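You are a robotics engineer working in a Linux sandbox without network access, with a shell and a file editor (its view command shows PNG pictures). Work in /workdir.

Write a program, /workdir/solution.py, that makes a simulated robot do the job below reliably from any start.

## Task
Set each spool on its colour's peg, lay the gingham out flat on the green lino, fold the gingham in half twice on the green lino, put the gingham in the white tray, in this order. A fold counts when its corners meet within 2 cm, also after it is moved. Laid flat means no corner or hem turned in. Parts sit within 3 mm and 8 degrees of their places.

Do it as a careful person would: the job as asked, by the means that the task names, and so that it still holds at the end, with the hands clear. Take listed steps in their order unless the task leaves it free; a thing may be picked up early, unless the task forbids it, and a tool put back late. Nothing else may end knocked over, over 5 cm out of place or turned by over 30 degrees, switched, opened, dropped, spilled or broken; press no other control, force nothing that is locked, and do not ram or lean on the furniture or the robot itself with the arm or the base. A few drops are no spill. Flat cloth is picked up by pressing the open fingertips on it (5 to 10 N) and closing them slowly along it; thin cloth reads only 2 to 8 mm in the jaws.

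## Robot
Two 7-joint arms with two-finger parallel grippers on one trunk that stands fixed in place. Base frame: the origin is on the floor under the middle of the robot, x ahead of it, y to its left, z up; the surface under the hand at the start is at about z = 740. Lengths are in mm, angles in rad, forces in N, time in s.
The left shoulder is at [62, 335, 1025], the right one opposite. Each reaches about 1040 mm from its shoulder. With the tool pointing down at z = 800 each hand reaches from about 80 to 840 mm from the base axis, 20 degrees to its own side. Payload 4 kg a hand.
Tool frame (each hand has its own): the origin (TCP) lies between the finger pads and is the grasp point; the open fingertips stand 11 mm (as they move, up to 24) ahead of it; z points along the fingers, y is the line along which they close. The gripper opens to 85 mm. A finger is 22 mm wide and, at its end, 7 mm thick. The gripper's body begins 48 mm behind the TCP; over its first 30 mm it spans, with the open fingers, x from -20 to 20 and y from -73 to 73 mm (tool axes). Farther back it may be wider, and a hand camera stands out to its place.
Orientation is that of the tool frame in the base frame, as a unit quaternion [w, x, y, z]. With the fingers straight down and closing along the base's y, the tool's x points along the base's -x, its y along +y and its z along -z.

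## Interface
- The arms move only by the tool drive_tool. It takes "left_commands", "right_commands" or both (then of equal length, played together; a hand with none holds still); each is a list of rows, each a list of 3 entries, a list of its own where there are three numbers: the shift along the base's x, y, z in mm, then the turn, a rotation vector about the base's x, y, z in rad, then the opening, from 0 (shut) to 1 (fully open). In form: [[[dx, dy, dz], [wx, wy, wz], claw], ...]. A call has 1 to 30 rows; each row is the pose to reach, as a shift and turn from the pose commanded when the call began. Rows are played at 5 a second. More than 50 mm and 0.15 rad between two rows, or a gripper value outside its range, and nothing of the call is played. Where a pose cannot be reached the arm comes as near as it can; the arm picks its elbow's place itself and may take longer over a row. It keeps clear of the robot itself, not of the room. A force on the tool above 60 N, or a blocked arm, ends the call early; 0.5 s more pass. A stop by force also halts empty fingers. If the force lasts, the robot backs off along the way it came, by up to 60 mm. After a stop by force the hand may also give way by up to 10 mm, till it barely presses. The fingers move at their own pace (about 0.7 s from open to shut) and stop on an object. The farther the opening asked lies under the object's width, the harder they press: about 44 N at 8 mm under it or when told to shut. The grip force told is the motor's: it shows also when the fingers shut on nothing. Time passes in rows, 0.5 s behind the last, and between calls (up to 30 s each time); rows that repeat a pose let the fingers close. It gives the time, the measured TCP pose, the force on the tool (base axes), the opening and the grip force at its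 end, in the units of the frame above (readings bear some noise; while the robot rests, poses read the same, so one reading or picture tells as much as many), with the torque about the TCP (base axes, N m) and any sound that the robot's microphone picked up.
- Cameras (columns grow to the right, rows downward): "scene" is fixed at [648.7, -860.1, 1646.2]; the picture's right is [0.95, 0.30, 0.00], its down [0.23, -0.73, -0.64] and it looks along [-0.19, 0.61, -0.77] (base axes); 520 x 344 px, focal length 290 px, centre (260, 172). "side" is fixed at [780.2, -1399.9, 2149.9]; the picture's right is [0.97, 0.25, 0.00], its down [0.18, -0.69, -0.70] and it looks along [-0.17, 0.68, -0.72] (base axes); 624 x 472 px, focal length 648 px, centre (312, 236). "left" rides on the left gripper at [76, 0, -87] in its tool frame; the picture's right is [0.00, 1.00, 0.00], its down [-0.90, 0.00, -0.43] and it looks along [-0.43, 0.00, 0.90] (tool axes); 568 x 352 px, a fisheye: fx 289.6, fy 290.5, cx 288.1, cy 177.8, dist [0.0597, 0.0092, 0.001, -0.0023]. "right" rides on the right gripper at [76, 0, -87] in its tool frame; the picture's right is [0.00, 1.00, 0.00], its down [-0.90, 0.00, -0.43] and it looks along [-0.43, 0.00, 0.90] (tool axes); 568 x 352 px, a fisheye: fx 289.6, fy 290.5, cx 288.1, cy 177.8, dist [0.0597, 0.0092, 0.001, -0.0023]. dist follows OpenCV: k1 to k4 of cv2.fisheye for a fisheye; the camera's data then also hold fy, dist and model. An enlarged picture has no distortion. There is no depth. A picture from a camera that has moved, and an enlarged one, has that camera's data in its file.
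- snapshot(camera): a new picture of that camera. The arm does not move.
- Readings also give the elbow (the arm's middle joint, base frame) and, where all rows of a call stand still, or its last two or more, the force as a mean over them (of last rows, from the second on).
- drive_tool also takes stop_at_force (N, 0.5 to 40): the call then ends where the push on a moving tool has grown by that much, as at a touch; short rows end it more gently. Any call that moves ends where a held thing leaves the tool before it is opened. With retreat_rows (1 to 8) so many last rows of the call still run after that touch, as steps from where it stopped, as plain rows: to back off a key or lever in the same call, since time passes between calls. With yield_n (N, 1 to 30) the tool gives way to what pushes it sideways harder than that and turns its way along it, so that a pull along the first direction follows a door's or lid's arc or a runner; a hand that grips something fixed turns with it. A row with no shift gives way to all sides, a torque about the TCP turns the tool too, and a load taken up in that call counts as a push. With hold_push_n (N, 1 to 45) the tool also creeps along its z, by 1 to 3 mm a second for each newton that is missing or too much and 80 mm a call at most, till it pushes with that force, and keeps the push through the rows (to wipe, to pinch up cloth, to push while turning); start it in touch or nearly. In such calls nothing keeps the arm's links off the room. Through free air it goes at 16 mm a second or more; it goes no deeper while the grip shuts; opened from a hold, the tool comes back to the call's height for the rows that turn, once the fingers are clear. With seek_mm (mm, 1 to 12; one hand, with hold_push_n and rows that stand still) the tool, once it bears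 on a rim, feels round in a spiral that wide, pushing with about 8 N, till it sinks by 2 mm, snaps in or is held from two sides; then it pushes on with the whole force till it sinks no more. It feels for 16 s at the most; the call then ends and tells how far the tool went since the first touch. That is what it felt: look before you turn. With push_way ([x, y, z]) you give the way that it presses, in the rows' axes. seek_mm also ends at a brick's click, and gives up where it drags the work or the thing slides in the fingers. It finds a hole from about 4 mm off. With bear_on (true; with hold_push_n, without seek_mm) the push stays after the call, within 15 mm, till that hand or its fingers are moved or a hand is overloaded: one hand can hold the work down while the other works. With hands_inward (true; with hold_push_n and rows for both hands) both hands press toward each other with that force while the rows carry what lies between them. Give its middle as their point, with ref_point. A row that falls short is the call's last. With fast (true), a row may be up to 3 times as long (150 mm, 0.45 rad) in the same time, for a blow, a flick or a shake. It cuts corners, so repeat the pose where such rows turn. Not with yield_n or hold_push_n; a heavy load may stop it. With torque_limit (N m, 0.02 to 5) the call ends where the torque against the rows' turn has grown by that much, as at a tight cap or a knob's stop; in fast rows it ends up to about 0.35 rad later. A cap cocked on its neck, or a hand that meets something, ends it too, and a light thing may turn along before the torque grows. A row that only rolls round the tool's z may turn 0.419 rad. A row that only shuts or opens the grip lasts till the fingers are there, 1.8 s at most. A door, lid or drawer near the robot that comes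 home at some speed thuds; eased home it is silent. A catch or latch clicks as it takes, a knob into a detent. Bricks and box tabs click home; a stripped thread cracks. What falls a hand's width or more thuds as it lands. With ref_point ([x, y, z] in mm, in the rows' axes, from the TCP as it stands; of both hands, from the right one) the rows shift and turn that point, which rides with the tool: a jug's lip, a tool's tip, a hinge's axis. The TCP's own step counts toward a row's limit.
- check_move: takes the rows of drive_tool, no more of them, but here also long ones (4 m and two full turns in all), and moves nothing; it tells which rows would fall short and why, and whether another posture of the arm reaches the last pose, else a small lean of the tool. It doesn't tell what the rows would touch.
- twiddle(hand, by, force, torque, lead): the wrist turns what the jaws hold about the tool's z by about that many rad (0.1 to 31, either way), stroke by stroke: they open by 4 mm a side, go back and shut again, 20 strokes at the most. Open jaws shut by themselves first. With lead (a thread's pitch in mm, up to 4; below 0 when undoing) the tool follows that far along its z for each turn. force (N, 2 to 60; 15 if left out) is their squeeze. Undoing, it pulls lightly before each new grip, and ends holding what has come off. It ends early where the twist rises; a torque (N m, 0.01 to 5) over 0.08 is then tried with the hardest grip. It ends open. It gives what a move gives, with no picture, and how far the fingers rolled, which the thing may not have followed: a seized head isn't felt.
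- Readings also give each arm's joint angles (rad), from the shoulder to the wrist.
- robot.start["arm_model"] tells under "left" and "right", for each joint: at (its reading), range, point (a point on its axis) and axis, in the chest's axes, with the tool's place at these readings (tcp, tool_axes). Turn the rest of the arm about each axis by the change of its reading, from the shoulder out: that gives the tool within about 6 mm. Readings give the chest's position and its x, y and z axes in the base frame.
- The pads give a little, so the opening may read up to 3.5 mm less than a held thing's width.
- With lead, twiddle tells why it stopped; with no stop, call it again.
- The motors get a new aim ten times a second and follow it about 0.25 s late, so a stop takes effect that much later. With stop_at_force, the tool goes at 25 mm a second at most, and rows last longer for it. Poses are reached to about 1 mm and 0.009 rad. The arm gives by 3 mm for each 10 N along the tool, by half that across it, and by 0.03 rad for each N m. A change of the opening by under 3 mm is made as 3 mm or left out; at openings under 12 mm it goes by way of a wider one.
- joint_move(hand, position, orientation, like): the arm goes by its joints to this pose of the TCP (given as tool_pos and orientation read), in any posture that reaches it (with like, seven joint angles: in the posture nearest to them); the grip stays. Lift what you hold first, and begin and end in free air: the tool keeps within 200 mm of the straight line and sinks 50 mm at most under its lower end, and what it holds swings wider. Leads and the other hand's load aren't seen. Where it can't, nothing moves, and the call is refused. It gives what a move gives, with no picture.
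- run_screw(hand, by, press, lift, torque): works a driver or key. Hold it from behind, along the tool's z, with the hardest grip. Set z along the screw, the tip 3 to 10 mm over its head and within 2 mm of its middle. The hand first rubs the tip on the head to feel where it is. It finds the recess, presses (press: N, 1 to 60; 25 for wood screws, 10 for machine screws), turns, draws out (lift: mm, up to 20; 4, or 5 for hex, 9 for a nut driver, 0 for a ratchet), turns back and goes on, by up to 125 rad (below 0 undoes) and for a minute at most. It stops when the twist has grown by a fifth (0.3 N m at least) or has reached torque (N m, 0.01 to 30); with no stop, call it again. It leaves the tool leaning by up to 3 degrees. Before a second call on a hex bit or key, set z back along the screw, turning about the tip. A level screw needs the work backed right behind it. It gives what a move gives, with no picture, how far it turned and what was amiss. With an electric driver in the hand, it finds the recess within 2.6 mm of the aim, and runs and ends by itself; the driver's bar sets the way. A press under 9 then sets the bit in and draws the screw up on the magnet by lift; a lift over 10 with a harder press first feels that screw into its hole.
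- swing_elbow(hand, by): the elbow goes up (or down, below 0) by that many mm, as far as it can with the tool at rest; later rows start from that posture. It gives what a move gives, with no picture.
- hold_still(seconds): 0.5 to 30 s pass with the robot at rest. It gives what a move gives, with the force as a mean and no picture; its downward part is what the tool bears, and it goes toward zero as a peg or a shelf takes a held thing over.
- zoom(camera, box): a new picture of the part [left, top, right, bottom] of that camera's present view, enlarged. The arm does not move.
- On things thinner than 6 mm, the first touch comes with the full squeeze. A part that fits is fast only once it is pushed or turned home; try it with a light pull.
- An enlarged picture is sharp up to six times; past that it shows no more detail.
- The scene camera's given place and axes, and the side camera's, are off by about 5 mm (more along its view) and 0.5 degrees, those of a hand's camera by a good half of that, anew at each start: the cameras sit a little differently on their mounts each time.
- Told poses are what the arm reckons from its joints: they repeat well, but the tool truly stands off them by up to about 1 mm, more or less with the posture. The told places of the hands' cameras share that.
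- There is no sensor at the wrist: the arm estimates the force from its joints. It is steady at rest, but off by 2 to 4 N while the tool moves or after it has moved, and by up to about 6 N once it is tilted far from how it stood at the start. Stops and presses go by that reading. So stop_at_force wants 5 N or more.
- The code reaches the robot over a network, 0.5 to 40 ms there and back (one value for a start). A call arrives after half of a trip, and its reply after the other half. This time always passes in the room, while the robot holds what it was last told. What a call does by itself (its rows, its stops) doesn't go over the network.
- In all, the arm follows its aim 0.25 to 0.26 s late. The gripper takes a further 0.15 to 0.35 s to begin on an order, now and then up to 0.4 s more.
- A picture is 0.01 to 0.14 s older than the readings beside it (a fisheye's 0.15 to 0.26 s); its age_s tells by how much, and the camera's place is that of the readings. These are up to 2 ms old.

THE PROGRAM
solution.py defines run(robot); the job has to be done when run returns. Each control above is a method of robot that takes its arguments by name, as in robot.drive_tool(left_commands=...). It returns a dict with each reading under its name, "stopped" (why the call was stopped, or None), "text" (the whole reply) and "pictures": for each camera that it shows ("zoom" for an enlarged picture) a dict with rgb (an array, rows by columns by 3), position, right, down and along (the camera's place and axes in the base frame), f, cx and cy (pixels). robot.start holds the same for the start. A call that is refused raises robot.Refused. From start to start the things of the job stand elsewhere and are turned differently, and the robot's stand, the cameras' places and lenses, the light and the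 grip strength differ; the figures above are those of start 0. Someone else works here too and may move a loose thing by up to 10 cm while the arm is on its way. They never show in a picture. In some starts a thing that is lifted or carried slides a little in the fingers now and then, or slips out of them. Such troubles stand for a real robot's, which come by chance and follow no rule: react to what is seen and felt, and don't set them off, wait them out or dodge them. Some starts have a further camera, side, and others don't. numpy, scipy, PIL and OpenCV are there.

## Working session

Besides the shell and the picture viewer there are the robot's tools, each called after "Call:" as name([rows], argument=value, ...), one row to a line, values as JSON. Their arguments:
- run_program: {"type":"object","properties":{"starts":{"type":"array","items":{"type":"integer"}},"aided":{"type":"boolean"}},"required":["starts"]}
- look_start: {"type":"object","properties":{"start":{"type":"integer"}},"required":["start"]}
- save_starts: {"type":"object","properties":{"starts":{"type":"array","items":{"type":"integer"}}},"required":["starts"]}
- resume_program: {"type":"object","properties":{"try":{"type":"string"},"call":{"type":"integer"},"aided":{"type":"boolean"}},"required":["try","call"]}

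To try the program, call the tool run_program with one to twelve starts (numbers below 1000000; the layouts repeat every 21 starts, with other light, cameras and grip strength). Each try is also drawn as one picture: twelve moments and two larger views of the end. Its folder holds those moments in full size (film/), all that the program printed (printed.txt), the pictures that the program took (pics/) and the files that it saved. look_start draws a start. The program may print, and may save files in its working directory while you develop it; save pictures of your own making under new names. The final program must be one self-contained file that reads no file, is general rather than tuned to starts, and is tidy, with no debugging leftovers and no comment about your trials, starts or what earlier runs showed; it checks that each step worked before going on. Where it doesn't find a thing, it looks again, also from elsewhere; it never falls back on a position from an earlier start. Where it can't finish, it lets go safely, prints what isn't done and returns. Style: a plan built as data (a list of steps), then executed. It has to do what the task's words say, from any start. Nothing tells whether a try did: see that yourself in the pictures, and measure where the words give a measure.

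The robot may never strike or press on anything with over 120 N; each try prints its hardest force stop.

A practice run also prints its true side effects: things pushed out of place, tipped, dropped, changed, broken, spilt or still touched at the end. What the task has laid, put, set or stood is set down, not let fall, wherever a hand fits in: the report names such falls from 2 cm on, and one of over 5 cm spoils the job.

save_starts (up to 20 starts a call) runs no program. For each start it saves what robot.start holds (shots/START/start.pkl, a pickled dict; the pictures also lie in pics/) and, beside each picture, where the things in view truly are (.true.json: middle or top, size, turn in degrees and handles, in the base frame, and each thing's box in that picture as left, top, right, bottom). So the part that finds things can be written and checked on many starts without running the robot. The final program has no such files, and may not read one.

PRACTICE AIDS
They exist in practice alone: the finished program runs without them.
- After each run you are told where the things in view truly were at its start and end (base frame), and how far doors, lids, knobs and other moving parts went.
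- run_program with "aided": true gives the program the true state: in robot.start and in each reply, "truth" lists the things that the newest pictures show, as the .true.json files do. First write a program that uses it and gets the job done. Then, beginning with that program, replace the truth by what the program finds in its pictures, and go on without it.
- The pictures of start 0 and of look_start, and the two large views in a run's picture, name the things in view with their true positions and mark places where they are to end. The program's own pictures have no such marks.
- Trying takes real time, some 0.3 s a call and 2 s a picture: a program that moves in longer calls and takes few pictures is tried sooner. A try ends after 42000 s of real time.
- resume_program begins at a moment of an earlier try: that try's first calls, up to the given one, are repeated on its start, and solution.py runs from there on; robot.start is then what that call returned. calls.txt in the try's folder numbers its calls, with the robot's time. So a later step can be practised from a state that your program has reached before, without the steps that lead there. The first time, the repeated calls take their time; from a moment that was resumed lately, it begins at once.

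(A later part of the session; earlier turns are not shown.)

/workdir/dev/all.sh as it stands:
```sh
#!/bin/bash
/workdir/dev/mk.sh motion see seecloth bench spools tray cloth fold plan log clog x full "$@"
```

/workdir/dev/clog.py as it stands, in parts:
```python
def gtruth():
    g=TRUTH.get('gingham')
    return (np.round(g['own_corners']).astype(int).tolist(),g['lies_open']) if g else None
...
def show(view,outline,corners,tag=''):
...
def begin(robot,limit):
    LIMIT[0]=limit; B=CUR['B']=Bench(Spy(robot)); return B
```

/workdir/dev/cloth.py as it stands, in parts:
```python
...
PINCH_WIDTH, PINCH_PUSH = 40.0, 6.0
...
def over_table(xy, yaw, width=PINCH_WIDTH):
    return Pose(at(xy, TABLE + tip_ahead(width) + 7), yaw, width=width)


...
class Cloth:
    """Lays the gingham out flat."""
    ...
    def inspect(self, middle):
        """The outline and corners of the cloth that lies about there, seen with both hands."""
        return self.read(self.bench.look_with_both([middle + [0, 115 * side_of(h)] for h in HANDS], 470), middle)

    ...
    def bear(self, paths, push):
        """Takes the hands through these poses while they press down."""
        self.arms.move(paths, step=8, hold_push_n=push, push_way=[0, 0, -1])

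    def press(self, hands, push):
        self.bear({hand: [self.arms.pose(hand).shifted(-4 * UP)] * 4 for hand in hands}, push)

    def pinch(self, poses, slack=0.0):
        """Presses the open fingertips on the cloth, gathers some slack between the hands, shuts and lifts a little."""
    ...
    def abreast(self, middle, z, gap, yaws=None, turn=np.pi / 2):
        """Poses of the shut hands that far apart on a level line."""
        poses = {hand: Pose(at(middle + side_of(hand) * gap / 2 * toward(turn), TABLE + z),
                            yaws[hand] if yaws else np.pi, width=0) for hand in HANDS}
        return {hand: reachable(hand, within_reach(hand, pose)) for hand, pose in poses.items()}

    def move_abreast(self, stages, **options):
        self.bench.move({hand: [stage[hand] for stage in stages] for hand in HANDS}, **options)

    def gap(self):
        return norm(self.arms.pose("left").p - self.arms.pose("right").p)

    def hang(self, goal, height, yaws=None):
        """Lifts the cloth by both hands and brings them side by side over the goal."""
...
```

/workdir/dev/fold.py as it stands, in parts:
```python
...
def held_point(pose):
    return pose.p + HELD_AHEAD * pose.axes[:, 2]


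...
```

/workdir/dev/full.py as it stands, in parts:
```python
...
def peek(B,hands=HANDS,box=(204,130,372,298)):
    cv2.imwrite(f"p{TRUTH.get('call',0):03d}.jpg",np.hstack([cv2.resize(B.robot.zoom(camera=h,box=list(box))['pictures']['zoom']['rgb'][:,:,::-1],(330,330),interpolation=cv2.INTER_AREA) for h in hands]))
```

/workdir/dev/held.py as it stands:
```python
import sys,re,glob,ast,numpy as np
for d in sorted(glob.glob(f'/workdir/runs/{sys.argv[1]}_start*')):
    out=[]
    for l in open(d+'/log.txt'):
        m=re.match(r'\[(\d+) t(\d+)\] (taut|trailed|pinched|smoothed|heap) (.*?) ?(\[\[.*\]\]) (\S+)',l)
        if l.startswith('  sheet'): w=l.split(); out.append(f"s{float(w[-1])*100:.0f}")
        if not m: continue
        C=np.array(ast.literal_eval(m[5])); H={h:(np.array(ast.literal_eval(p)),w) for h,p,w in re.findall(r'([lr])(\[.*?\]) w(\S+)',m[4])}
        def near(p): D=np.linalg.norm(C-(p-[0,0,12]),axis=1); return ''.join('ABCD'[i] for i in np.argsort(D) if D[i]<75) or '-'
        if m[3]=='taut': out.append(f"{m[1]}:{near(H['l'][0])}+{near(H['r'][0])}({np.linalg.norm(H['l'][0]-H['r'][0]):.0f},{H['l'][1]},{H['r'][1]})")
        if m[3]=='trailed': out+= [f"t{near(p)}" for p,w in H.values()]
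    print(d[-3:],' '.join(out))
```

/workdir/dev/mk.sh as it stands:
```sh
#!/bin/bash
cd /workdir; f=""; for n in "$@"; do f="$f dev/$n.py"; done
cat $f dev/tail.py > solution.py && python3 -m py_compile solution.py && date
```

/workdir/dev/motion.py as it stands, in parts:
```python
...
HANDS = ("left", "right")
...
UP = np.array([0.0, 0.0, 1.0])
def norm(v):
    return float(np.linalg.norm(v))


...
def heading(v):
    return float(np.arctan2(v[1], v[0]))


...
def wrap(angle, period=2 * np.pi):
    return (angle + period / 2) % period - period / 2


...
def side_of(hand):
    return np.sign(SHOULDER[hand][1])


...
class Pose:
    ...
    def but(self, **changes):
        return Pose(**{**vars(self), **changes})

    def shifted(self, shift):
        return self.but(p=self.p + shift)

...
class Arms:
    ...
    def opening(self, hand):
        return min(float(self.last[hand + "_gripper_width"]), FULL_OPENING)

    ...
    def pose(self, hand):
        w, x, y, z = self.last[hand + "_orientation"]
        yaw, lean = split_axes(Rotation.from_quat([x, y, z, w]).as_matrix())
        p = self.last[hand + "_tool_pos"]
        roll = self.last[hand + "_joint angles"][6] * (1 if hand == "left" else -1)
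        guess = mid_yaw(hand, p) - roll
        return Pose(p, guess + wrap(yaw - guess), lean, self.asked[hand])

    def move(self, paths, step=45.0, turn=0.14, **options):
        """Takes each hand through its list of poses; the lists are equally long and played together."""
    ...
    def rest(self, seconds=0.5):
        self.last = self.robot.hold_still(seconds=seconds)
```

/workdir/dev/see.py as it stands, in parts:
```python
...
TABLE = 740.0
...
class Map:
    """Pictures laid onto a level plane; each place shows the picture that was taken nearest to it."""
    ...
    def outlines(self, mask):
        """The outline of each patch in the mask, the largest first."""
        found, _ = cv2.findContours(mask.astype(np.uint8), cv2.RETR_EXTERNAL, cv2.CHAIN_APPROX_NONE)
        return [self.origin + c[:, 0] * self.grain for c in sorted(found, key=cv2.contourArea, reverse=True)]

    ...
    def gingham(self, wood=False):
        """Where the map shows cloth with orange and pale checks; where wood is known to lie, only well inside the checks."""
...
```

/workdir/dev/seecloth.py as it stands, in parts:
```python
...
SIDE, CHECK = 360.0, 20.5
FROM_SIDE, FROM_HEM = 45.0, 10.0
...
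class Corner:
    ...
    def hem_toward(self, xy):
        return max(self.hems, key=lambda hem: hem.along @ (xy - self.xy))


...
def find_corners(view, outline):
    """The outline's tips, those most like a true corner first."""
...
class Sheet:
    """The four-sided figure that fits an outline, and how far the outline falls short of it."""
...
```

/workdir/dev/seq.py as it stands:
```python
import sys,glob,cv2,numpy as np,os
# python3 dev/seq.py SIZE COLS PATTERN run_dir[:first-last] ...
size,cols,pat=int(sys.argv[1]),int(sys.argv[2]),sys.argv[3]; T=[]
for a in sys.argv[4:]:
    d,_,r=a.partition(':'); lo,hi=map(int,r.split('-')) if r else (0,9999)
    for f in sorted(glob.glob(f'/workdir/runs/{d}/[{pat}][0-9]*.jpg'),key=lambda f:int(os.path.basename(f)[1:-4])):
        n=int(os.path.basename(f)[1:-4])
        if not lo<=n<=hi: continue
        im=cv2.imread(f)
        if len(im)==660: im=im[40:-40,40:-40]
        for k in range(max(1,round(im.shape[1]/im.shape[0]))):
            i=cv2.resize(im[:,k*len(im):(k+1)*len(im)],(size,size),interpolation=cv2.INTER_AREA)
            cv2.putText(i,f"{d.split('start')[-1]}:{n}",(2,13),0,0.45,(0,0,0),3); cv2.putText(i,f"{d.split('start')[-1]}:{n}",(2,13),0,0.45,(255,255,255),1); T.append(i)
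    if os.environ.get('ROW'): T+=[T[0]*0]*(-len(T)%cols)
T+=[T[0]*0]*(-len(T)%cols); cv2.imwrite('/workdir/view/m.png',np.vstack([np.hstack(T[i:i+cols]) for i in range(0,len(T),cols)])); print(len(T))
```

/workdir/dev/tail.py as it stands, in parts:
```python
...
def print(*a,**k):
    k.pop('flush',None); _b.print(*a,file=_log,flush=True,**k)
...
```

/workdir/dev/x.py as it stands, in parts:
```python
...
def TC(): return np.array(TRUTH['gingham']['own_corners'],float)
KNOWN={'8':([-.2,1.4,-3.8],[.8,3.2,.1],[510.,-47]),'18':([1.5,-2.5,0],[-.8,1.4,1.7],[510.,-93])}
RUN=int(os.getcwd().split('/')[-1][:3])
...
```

View /workdir/view/m.png

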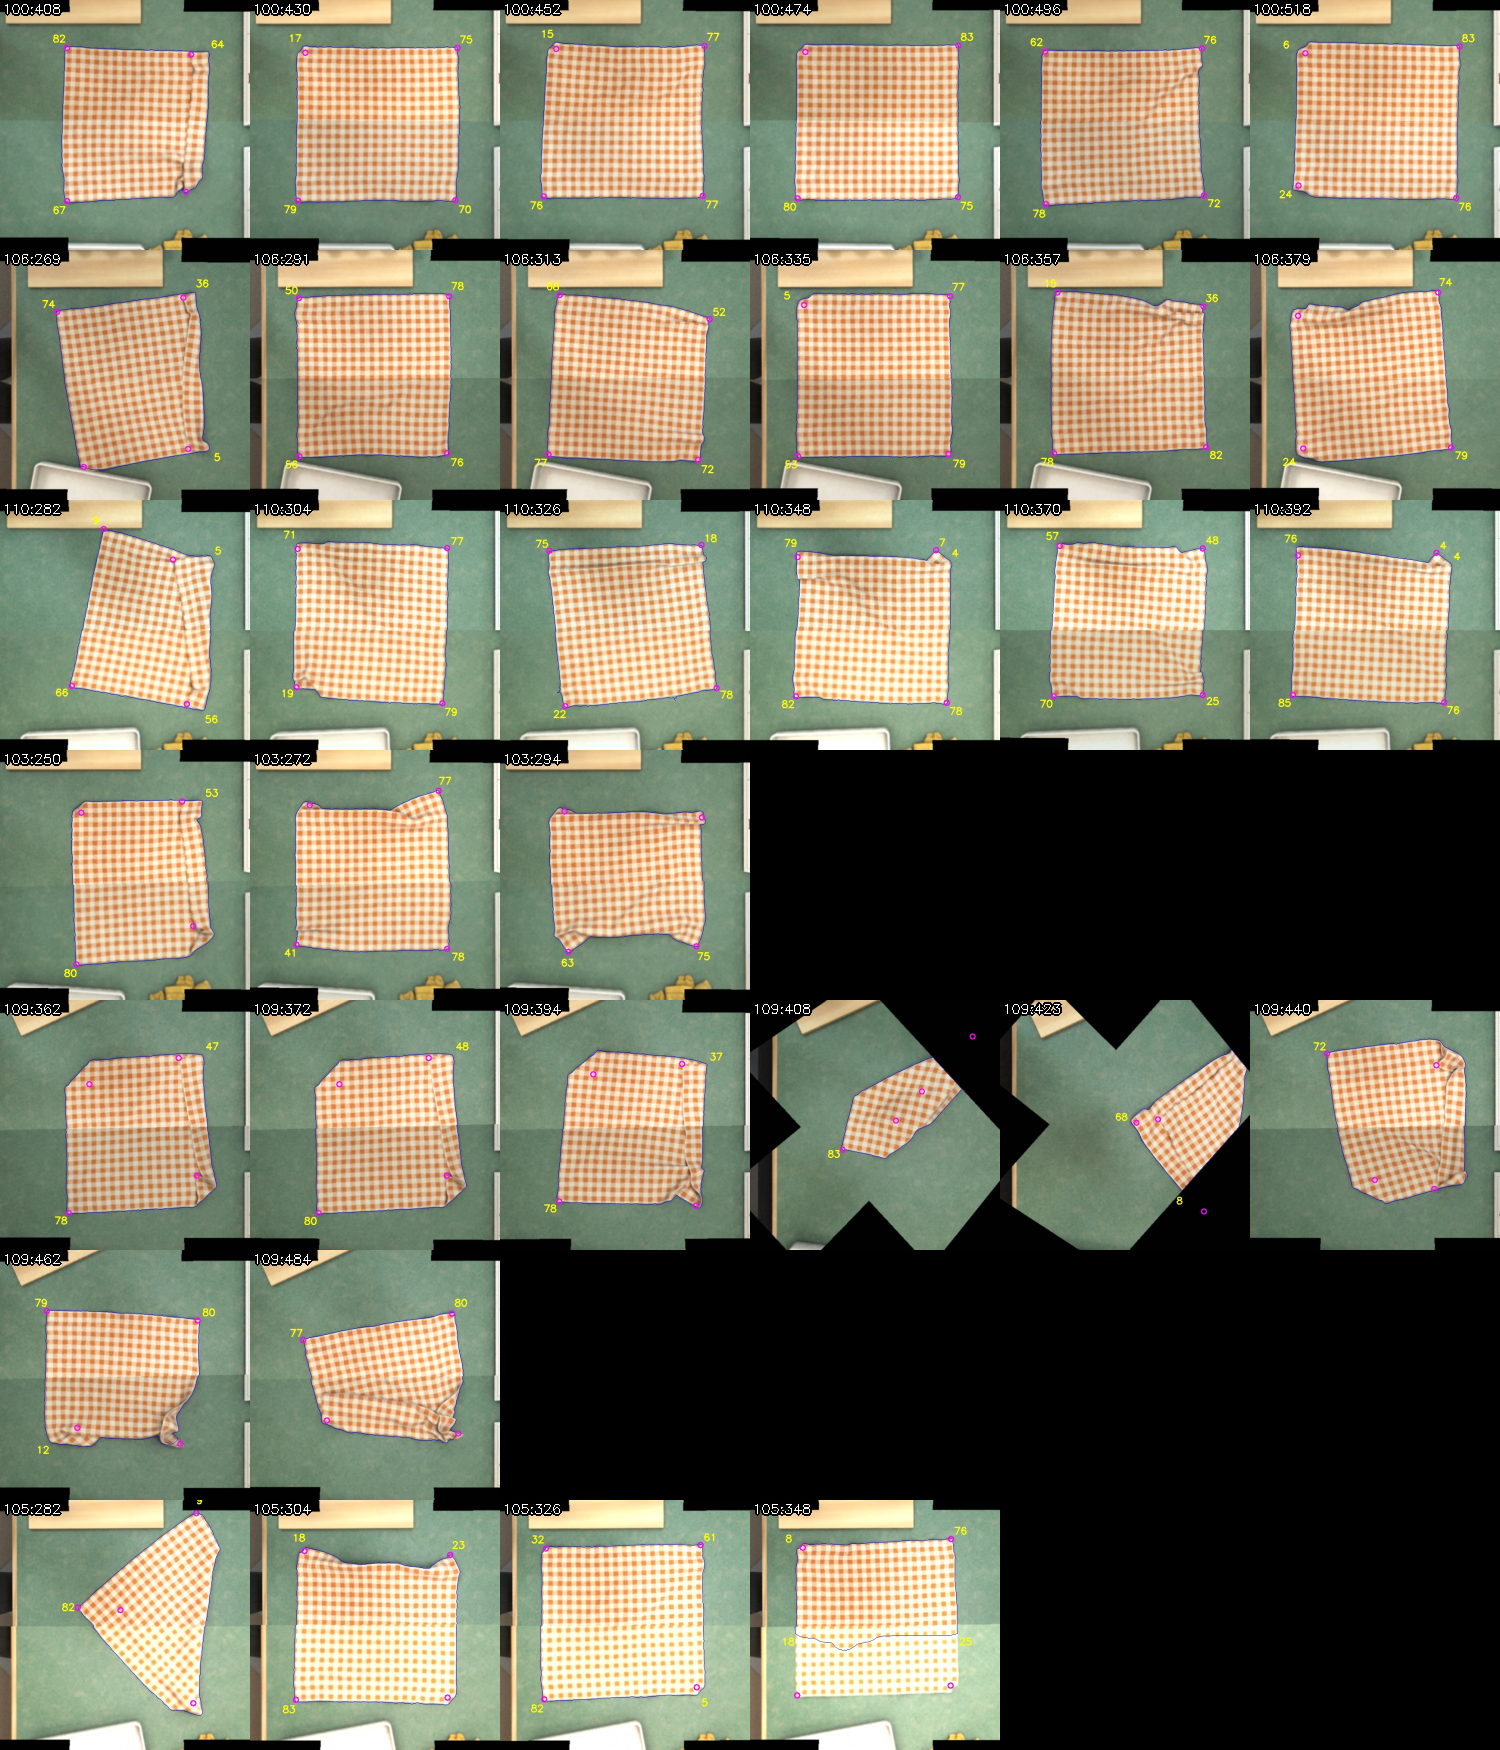

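```bash
cd /workdir && cat > dev/ears.py <<'E'
import sys,re,glob,ast,numpy as np
# corner relative to its hand at each stage: (ahead, outward, height)
for d in sys.argv[1:]:
    rows=[];cur=None
    for l in open(f'/workdir/runs/{d}/log.txt'):
        m=re.match(r'\[(\d+) t(\d+)\] (pinched|taut|laid|lowered|smoothed) (.*?) ?(\[\[.*\]\]) (\S+)',l)
        if l.startswith('  sheet') and cur and 'smoothed' in cur:
            way=1 if cur['laid'][0]['l'][0][0]>500 else -1; s=f"{d[-3:]}:{cur['n']} way{way:+d}"
            for h,sd in (('l',1),('r',-1)):
                p,w=cur['laid'][0][h]; i=np.linalg.norm(cur['laid'][1]-p,axis=1).argmin(); s+=f" |{h}{'ABCD'[i]} w{w}"
                for k in ('pinched','laid','lowered','smoothed'):
                    ref=cur['lowered' if k=='smoothed' else k][0][h][0]; c=cur[k][1][i]; s+=f" {(c[0]-ref[0])*way:+d},{(c[1]-ref[1])*sd:+d},{c[2]-740}"
            w=l.split(); print(s,f"=> {float(w[-1])*100:.0f}/{float(w[-2]):.0f}"); cur=None
        if not m: continue
        H={h:(np.array(ast.literal_eval(p)),w) for h,p,w in re.findall(r'([lr])(\[.*?\]) w(\S+)',m[4])}
        if m[3]=='pinched': cur={'n':m[1]} if len(H)==2 else None
        if cur is not None: cur[m[3]]=(H,np.array(ast.literal_eval(m[5])))
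E
python3 dev/ears.py 080_start100 080_start101 080_start103 080_start106 080_start108 080_start110 080_start111 080_start105
```

```text
100:418 way-1 |lD w2.9 +7,+17,1 +6,-1,6 -6,+16,1 -8,+67,1 |rC w2.9 +12,+15,1 +8,-2,6 +7,+28,1 +8,+75,1 => 103/10
100:440 way+1 |lA w2.3 +17,+14,1 +7,+7,6 +15,+26,1 +13,+85,1 |rB w3.2 +9,+20,1 +9,+5,6 +10,+29,1 +9,+65,1 => 101/11
100:462 way-1 |lD w2.9 -3,+5,1 -3,-8,13 -7,+14,1 -7,+69,1 |rC w2.9 +10,+12,1 +7,-6,6 +6,+28,1 +11,+71,1 => 104/13
100:484 way+1 |lA w2.9 +14,+14,1 +9,+2,5 +12,+26,1 +8,+79,1 |rB w2.9 +11,+22,2 +10,+6,7 +11,+28,1 +13,+67,1 => 100/8
100:506 way-1 |lD w3.2 +8,+18,1 +3,-10,9 -7,+4,1 -9,+63,1 |rC w2.3 +9,+11,1 +7,-6,7 -1,+0,1 +7,+38,1 => 104/17
101:365 way-1 |lD w3.3 +5,+14,1 +9,+13,17 +8,+22,7 +16,+68,6 |rA w3.3 +11,+11,1 +10,+1,7 +10,+28,2 +6,+73,2 => 100/8
101:387 way+1 |lC w2.4 +11,+12,1 +12,+0,8 +13,+26,1 +11,+85,1 |rB w2.4 +8,+16,1 +7,+2,8 +9,+26,1 +10,+72,2 => 102/5
103:260 way-1 |lD w2.3 -3,+19,17 -11,+8,18 -20,+13,17 -19,+61,18 |rA w2.3 +14,+33,6 +14,+19,1 +14,+36,6 +11,+62,6 => 92/15
103:282 way+1 |lC w2.3 +5,+34,1 +14,-8,1 +11,+11,1 +8,+36,1 |rB w2.3 +9,+31,1 -1,+31,7 -4,+38,1 -5,+69,1 => 80/13
103:379 way-1 |lD w2.3 +8,+20,1 +2,-8,6 -8,+14,1 -8,+60,1 |rC w3.5 +4,+24,9 +10,+4,5 +8,+28,1 +6,+75,6 => 102/13
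103:401 way+1 |lA w2.3 +13,+19,1 +13,+12,7 +12,+29,1 +10,+79,4 |rB w2.9 +8,+21,1 +9,+2,4 +9,+30,1 +7,+83,1 => 100/7
106:279 way-1 |lB w2.9 +10,+12,2 +7,+0,8 +6,+26,1 +6,+75,2 |rC w2.4 +9,+30,1 +11,+20,1 +15,+37,1 +6,+86,1 => 102/8
106:301 way+1 |lA w2.9 +16,+17,5 +20,+10,11 +19,+20,1 +26,+31,1 |rD w2.9 +13,+23,1 -4,+23,1 -4,+40,1 +0,+100,6 => 101/12
106:323 way-1 |lB w9.6 +3,+15,2 +5,+1,9 -5,+1,1 -6,+54,1 |rC w2.4 +16,+31,1 +12,+19,1 +13,+39,1 +7,+80,1 => 104/16
106:345 way+1 |lA w3.2 +9,+15,1 +7,+3,8 +7,+26,1 +12,+52,3 |rD w2.9 +8,+19,3 +10,+8,7 +11,+27,1 +19,+62,1 => 98/13
106:367 way-1 |lB w2.4 -9,+21,1 +0,-10,7 -4,+1,0 +8,+28,1 |rC w4.0 +12,+32,1 -8,-10,1 -13,+3,1 -5,+62,1 => 100/20
106:435 way-1 |lA w9.1 +13,+31,1 -7,-9,1 -5,+14,1 -3,+70,1 |rD w2.9 -7,+15,1 -15,-2,1 -21,+20,1 -20,+66,1 => 88/15
106:457 way-1 |lA w9.6 +12,+29,1 -3,-3,1 +0,+17,1 +0,+71,1 |rD w8.8 -16,+22,1 -3,-22,12 -7,-4,1 -12,+48,3 => 89/11
108:442 way-1 |lC w2.8 +20,-1,7 +14,+11,12 +12,+28,1 +3,+77,1 |rD w2.1 -29,+30,6 +3,+42,13 +0,+46,14 -6,+81,12 => 87/16
108:464 way-1 |lC w2.8 +10,+18,1 +11,+2,6 +9,+30,1 +16,+57,1 |rD w3.7 -4,+24,7 +2,+15,10 +6,+30,6 -1,+83,13 => 93/11
108:486 way+1 |lB w2.3 +9,+19,7 +9,+13,13 +8,+24,11 +6,+74,12 |rA w2.3 +11,+18,1 +10,+1,4 +10,+29,1 +13,+80,1 => 100/7
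110:292 way-1 |lA w3.6 +8,+32,2 +10,+0,1 +11,+13,1 +9,+66,1 |rD w2.8 +10,+24,14 +4,+22,19 +4,+28,1 +12,+38,1 => 98/18
110:314 way+1 |lB w2.8 +9,+15,1 +7,+5,8 +10,+24,1 +7,+84,1 |rC w2.8 +14,+15,1 +12,+7,9 +13,+25,1 +41,+47,2 => 99/9
110:336 way-1 |lA w2.4 +15,+27,1 +3,-12,2 +9,+12,1 +9,+54,1 |rD w9.9 +6,+18,1 +8,+14,9 +7,+31,1 +15,+63,1 => 93/6
110:358 way+1 |lB w2.8 -17,+19,1 -4,+4,3 +1,+27,3 +10,+78,5 |rC w2.4 +9,+17,1 +10,+11,9 +12,+26,5 +10,+64,2 => 95/12
110:380 way-1 |lA w3.6 +15,+39,1 +6,-14,7 +9,+3,1 +9,+63,1 |rD w6.9 +5,+9,3 +14,+7,16 +12,+24,1 +22,+65,1 => 94/5
110:482 way-1 |lB w2.4 -27,+62,1 -41,+4,2 -43,+22,1 -44,+56,1 |rC w2.8 +21,+26,1 +10,+20,1 +13,+39,1 +8,+81,1 => 88/35
111:472 way-1 |lA w2.8 +6,+20,4 +8,+4,5 +7,+29,6 +9,+74,8 |rB w2.8 +7,+18,1 +7,+4,5 +8,+29,1 +7,+78,3 => 56/32
105:292 way-1 |lB w2.8 -9,+17,1 +7,+4,7 -5,+17,1 -7,+69,1 |rA w4.0 +21,+0,1 +13,+1,4 +12,+30,3 +13,+72,1 => 95/14
105:314 way+1 |lC w11.6 +12,+25,7 +7,+12,4 +11,+31,6 +5,+92,9 |rD w2.4 -4,+10,1 -4,-6,13 -7,+15,1 -5,+51,1 => 102/12
105:336 way-1 |lB w2.8 -13,+22,4 -14,+20,11 -9,+27,5 -4,+82,1 |rA w3.6 +9,+15,1 +9,-4,5 +10,+29,1 +11,+68,1 => 64/22
```

```bash
cd /workdir
cat > dev/e38.py <<'E'
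def run(robot):
    B=begin(robot,3000); l,r,p=KNOWN[os.getcwd().split('start')[-1]]; B.offsets={'left':np.array(l),'right':np.array(r)}
    A=B.arms; C=Cloth(B,None); A.rest(); C.place=np.array(p); C.far_end=780
    def read(pictures,middle,half=330):
        view=Map(pictures,TABLE+2,middle,half); o=view.outlines(view.gingham(view.xy[...,0]<305))[0]; c=find_corners(view,o); show(view,o,c); return o,c
    C.read=read
    tilt,back=VAR[RUN]
    def rel(tag,way):
        T=TC(); s=''
        for h in HANDS:
            p=held_point(A.pose(h)); c=T[np.linalg.norm(T-p,axis=1).argmin()]; s+=f" {h[0]} {(c[0]-p[0])*way:+.0f},{(c[1]-p[1])*side_of(h):+.0f},{c[2]-740:.0f} w{A.opening(h)}"
        print('hem',tag,s,gtruth())
    for way in (-1,1):
        outline,corners=C.inspect(C.place); S=Sheet(outline); print('FOLD',S.sides,round(S.flaw,1),round(S.area/SIDE**2,3),gtruth())
        hems={}
        for h in HANDS:
            c=max(corners[:4],key=lambda c:c.xy@[way,side_of(h)]); hems[h]=c.hem_toward(c.xy-[way*300,0])
        poses={h:over_table(hems[h].xy+FROM_HEM*hems[h].inward,np.pi+wrap(heading(hems[h].along)+np.pi/2-np.pi,np.pi)+0) for h in HANDS}
        yaws={'left':np.pi/2,'right':3*np.pi/2}
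        poses={h:q.but(yaw=yaws[h]+wrap(heading(hems[h].along),np.pi)) for h,q in poses.items()}
        C.pinch(poses); rel('pinched',way)
        end=C.place[0]+way*(SIDE/2-FROM_SIDE); start=np.clip(end-way*420,205,780); y=C.place[1]
        C.hang(np.array([start,y]),355,yaws); gap=C.gap()+4; A.rest(); rel('hang',way)
        def st(x,z,t=0):
            P=C.abreast(np.array([x,y]),z,gap,yaws)
            return {h:(q.but(lean=[way*t,0]).shifted([-way*24*np.sin(t),0,-24*(1-np.cos(t))]) if t else q) for h,q in P.items()}
        e=end+way*(back-35)
        C.move_abreast([st(start,338),st(start+way*110,300),st(e-way*40,72),st(e,68,tilt)],step=25); rel('laid',way); peek(B,['right'],(84,0,484,352))
        C.move_abreast([st(e-way*back*f,z,tilt*t) for f,z,t in ((0.3,57,1),(0.65,48,1),(0.9,38,0.6),(1,29,0))],step=10); rel('lowered',way); peek(B,['right'],(84,0,484,352))
        C.press(HANDS,4); C.bear({h:[A.pose(h).but(width=PINCH_WIDTH).shifted([way*35,0,0])] for h in HANDS},4); rel('stroked',way)
        B.move({h:[A.pose(h).shifted(55*UP)] for h in HANDS},step=20); peek(B,['right'],(84,0,484,352))
    outline,corners=C.inspect(C.place); S=Sheet(outline); print('FOLD',S.sides,round(S.flaw,1),round(S.area/SIDE**2,3),gtruth())
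VAR={81:(0,36),82:(0.45,18)}
E
dev/all.sh e38
```

```text
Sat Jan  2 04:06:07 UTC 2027
```

Call:
resume_program(try="034_start8", call=110, aided=true)

```text
start 8: the program ran to its end; ended at 313 s after 44 calls; force stops 0; side effects: none; picture: runs/081_start8/film.png
truly, at the start (base frame, mm): red linen spool middle [493.0, 207.0, 769.0], turned -90.0 degrees; green linen spool middle [641.0, 231.0, 769.0], turned -14.0 degrees; blue linen spool middle [373.0, 207.0, 769.0], turned -90.0 degrees; yellow linen spool middle [433.0, 207.0, 769.0], turned -90.0 degrees; black linen spool middle [553.0, 207.0, 769.0], turned -90.0 degrees; gingham middle [778.0, 235.0, 759.0], its own corners [[781.0, 200.0, 742.0], [794.0, 108.0, 756.0], [798.0, 100.0, 763.0], [672.0, 289.0, 741.0]], 27% lying open; green lino top [590.0, -85.0, 740.0], turned -90.0 degrees; fabric tray top [476.0, -430.0, 744.0], turned -73.0 degrees; thread stand middle [493.0, 295.0, 772.0], turned -90.0 degrees; thread board middle [493.0, 255.0, 744.0], turned -90.0 degrees; white tray middle [476.0, -430.0, 755.0], turned -73.0 degrees; yellow painting t-shirt middle [766.0, -410.0, 775.0], its own corners (two of the hem, then the upper outer ends) [[847.0, -415.0, 742.0], [771.0, -433.0, 741.0], [750.0, -312.0, 741.0], [827.0, -483.0, 743.0]], the middle of its top edge [674.0, -357.0, 742.0], 17% lying open
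truly, at the end (base frame, mm): red linen spool middle [493.0, 207.0, 769.0], turned -90.0 degrees; green linen spool middle [672.0, 236.0, 754.0], turned -90.0 degrees; blue linen spool middle [373.0, 207.0, 769.0], turned -90.0 degrees; yellow linen spool middle [433.0, 207.0, 769.0], turned -90.0 degrees; black linen spool middle [553.0, 207.0, 769.0], turned -90.0 degrees; gingham middle [520.0, -37.0, 742.0], its own corners [[354.0, 154.0, 741.0], [332.0, -202.0, 743.0], [666.0, -217.0, 741.0], [678.0, 116.0, 741.0]], 86% lying open; green lino top [590.0, -85.0, 740.0], turned -90.0 degrees; fabric tray top [476.0, -430.0, 744.0], turned -73.0 degrees; thread board middle [493.0, 255.0, 744.0], turned -90.0 degrees; thread stand middle [493.0, 295.0, 772.0], turned -90.0 degrees; white tray middle [476.0, -430.0, 755.0], turned -73.0 degrees
```

Call:
resume_program(try="034_start8", call=110, aided=true)

```text
start 8: the program ran to its end; ended at 316 s after 44 calls; force stops 0; side effects: none; picture: runs/082_start8/film.png
truly, at the start (base frame, mm): red linen spool middle [493.0, 207.0, 769.0], turned -90.0 degrees; green linen spool middle [641.0, 231.0, 769.0], turned -14.0 degrees; blue linen spool middle [373.0, 207.0, 769.0], turned -90.0 degrees; yellow linen spool middle [433.0, 207.0, 769.0], turned -90.0 degrees; black linen spool middle [553.0, 207.0, 769.0], turned -90.0 degrees; gingham middle [778.0, 235.0, 759.0], its own corners [[781.0, 200.0, 742.0], [794.0, 108.0, 756.0], [798.0, 100.0, 763.0], [672.0, 289.0, 741.0]], 27% lying open; green lino top [590.0, -85.0, 740.0], turned -90.0 degrees; fabric tray top [476.0, -430.0, 744.0], turned -73.0 degrees; thread stand middle [493.0, 295.0, 772.0], turned -90.0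 degrees; thread board middle [493.0, 255.0, 744.0], turned -90.0 degrees; white tray middle [476.0, -430.0, 755.0], turned -73.0 degrees; yellow painting t-shirt middle [766.0, -410.0, 775.0], its own corners (two of the hem, then the upper outer ends) [[847.0, -415.0, 742.0], [771.0, -433.0, 741.0], [750.0, -312.0, 741.0], [827.0, -483.0, 743.0]], the middle of its top edge [674.0, -357.0, 742.0], 17% lying open
truly, at the end (base frame, mm): red linen spool middle [493.0, 207.0, 769.0], turned -90.0 degrees; green linen spool middle [672.0, 236.0, 754.0], turned -90.0 degrees; blue linen spool middle [373.0, 207.0, 769.0], turned -90.0 degrees; yellow linen spool middle [433.0, 207.0, 769.0], turned -90.0 degrees; black linen spool middle [553.0, 207.0, 769.0], turned -90.0 degrees; gingham middle [533.0, -46.0, 743.0], its own corners [[354.0, 136.0, 741.0], [350.0, -221.0, 742.0], [688.0, -225.0, 741.0], [693.0, 125.0, 741.0]], 89% lying open; green lino top [590.0, -85.0, 740.0], turned -90.0 degrees; fabric tray top [476.0, -430.0, 744.0], turned -73.0 degrees; thread board middle [493.0, 255.0, 744.0], turned -90.0 degrees; thread stand middle [493.0, 295.0, 772.0], turned -90.0 degrees; white tray middle [476.0, -430.0, 755.0], turned -73.0 degrees
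```

```bash
cd /workdir; for r in 081 082; do grep -E "^hem|^FOLD|NOT OK|Error|Trouble" runs/${r}_start8/log.txt | cut -c1-170; done; ROW=1 python3 dev/seq.py 200 9 vp 081_start8 082_start8
```

```text
FOLD [379.1 354.8 371.9 351.7] 5.1 1.023 ([[333, 134, 741], [330, -222, 743], [699, -229, 741], [699, 125, 746]], 0.98)
hem pinched  l +15,+11,1 w2.8 r +17,+10,2 w2.4 ([[361, 133, 741], [358, -222, 742], [690, -231, 741], [694, 121, 746]], 0.91)
hem hang  l -11,+6,307 w2.8 r -9,+8,304 w2.4 ([[796, 122, 1047], [793, -219, 1044], [831, -223, 753], [831, 124, 762]], 0.14)
hem laid  l +0,+10,16 w2.8 r +5,+11,16 w2.4 ([[374, 130, 756], [369, -225, 756], [688, -225, 741], [686, 125, 746]], 0.85)
hem lowered  l +28,+10,2 w2.8 r +27,+11,5 w2.4 ([[382, 129, 742], [383, -224, 745], [687, -225, 741], [681, 127, 746]], 0.8)
hem stroked  l +46,+9,2 w40.4 r +46,+11,5 w40.4 ([[329, 129, 742], [329, -224, 745], [634, -225, 741], [628, 128, 746]], 0.8)
FOLD [306.5 357.7 298.3 351.3] 4.7 0.828 ([[329, 128, 743], [330, -222, 744], [634, -224, 741], [627, 128, 746]], 0.8)
hem pinched  l +38,-19,3 w2.0 r +16,+11,2 w4.4 ([[350, 132, 743], [348, -222, 744], [608, -224, 742], [622, 105, 743]], 0.72)
hem hang  l +37,-20,309 w2.0 r +8,+12,305 w4.0 ([[212, 129, 753], [203, -223, 759], [233, -225, 1045], [262, 100, 1049]], 0.13)
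hem laid  l +38,-19,24 w2.0 r +11,+10,18 w2.4 ([[341, 144, 741], [330, -212, 743], [657, -227, 758], [684, 103, 764]], 0.89)
hem lowered  l +39,-7,10 w2.0 r +26,+11,1 w2.4 ([[343, 146, 741], [330, -211, 743], [636, -226, 741], [651, 113, 750]], 0.84)
hem stroked  l +34,-6,1 w40.0 r +21,+3,1 w40.8 ([[354, 154, 741], [332, -202, 743], [666, -217, 741], [678, 116, 741]], 0.86)
FOLD [330.6 355.8 320.6 358.8] 11.5 0.896 ([[354, 154, 741], [332, -202, 743], [666, -217, 741], [678, 116, 741]], 0.86)
FOLD [379.3 354.8 371.7 351.1] 5.3 1.022 ([[333, 134, 741], [330, -222, 743], [699, -229, 741], [699, 125, 746]], 0.98)
hem pinched  l +14,+10,1 w2.8 r +17,+11,3 w2.4 ([[361, 132, 741], [358, -222, 743], [690, -231, 741], [694, 121, 746]], 0.91)
hem hang  l -11,+5,307 w2.8 r -10,+8,305 w2.4 ([[796, 121, 1047], [794, -219, 1045], [813, -226, 752], [818, 124, 759]], 0.13)
hem laid  l +24,+10,26 w2.8 r +27,+11,27 w2.4 ([[373, 129, 766], [371, -224, 767], [707, -226, 741], [705, 124, 746]], 0.88)
hem lowered  l +28,+9,1 w2.8 r +27,+11,1 w2.4 ([[383, 128, 741], [383, -225, 741], [707, -226, 741], [705, 124, 746]], 0.86)
hem stroked  l +46,+9,1 w40.4 r +46,+11,2 w40.4 ([[329, 128, 741], [329, -225, 742], [656, -227, 741], [653, 125, 746]], 0.85)
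FOLD [327.4 356.8 322.  353.2] 4.1 0.89 ([[329, 127, 741], [331, -223, 744], [656, -227, 741], [652, 125, 746]], 0.84)
hem pinched  l +18,+6,2 w2.4 r +23,+13,12 w2.8 ([[344, 120, 741], [356, -233, 744], [636, -228, 752], [628, 125, 742]], 0.75)
hem hang  l +13,+6,306 w2.4 r +23,+13,320 w2.8 ([[237, 118, 746], [238, -231, 764], [248, -226, 1060], [238, 125, 1046]], 0.1)
hem laid  l +29,+5,32 w2.4 r +31,+12,46 w2.8 ([[315, 120, 741], [327, -236, 742], [654, -227, 786], [651, 126, 772]], 0.88)
hem lowered  l +27,+7,2 w2.4 r +22,+14,6 w2.8 ([[315, 120, 741], [327, -236, 742], [632, -229, 746], [636, 127, 742]], 0.86)
hem stroked  l +45,+6,2 w40.0 r +43,+12,2 w40.4 ([[354, 136, 741], [351, -221, 743], [688, -226, 742], [690, 127, 742]], 0.89)
FOLD [338.4 351.6 337.5 358.8] 3.6 0.927 ([[354, 136, 741], [350, -221, 742], [688, -225, 741], [693, 125, 741]], 0.89)
18
```

View /workdir/view/m.png

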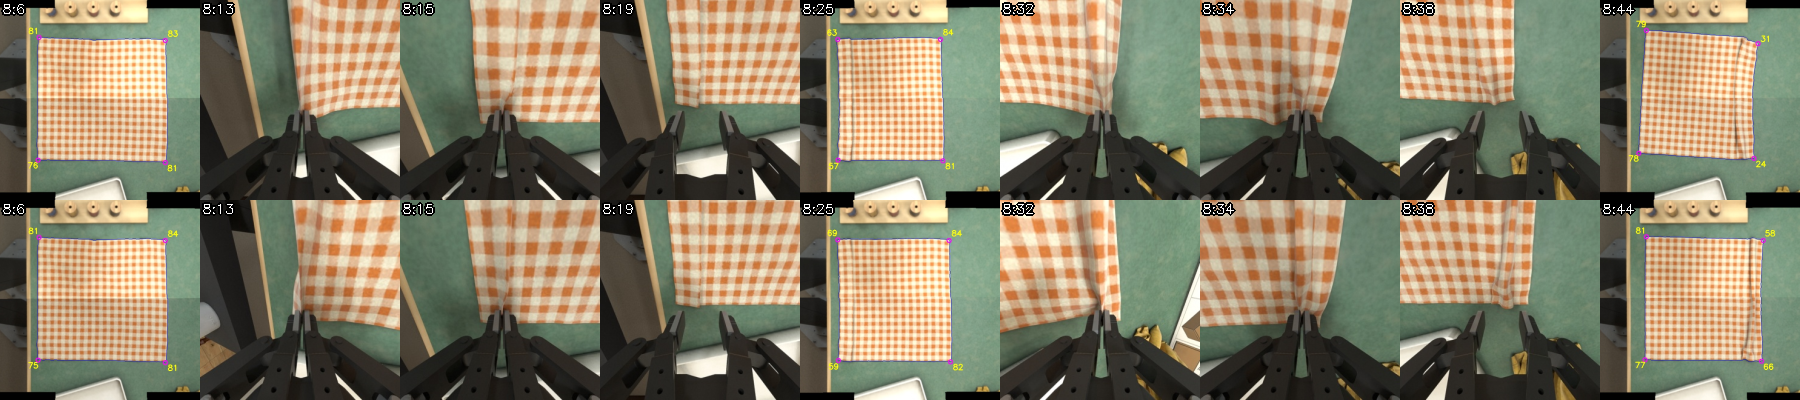

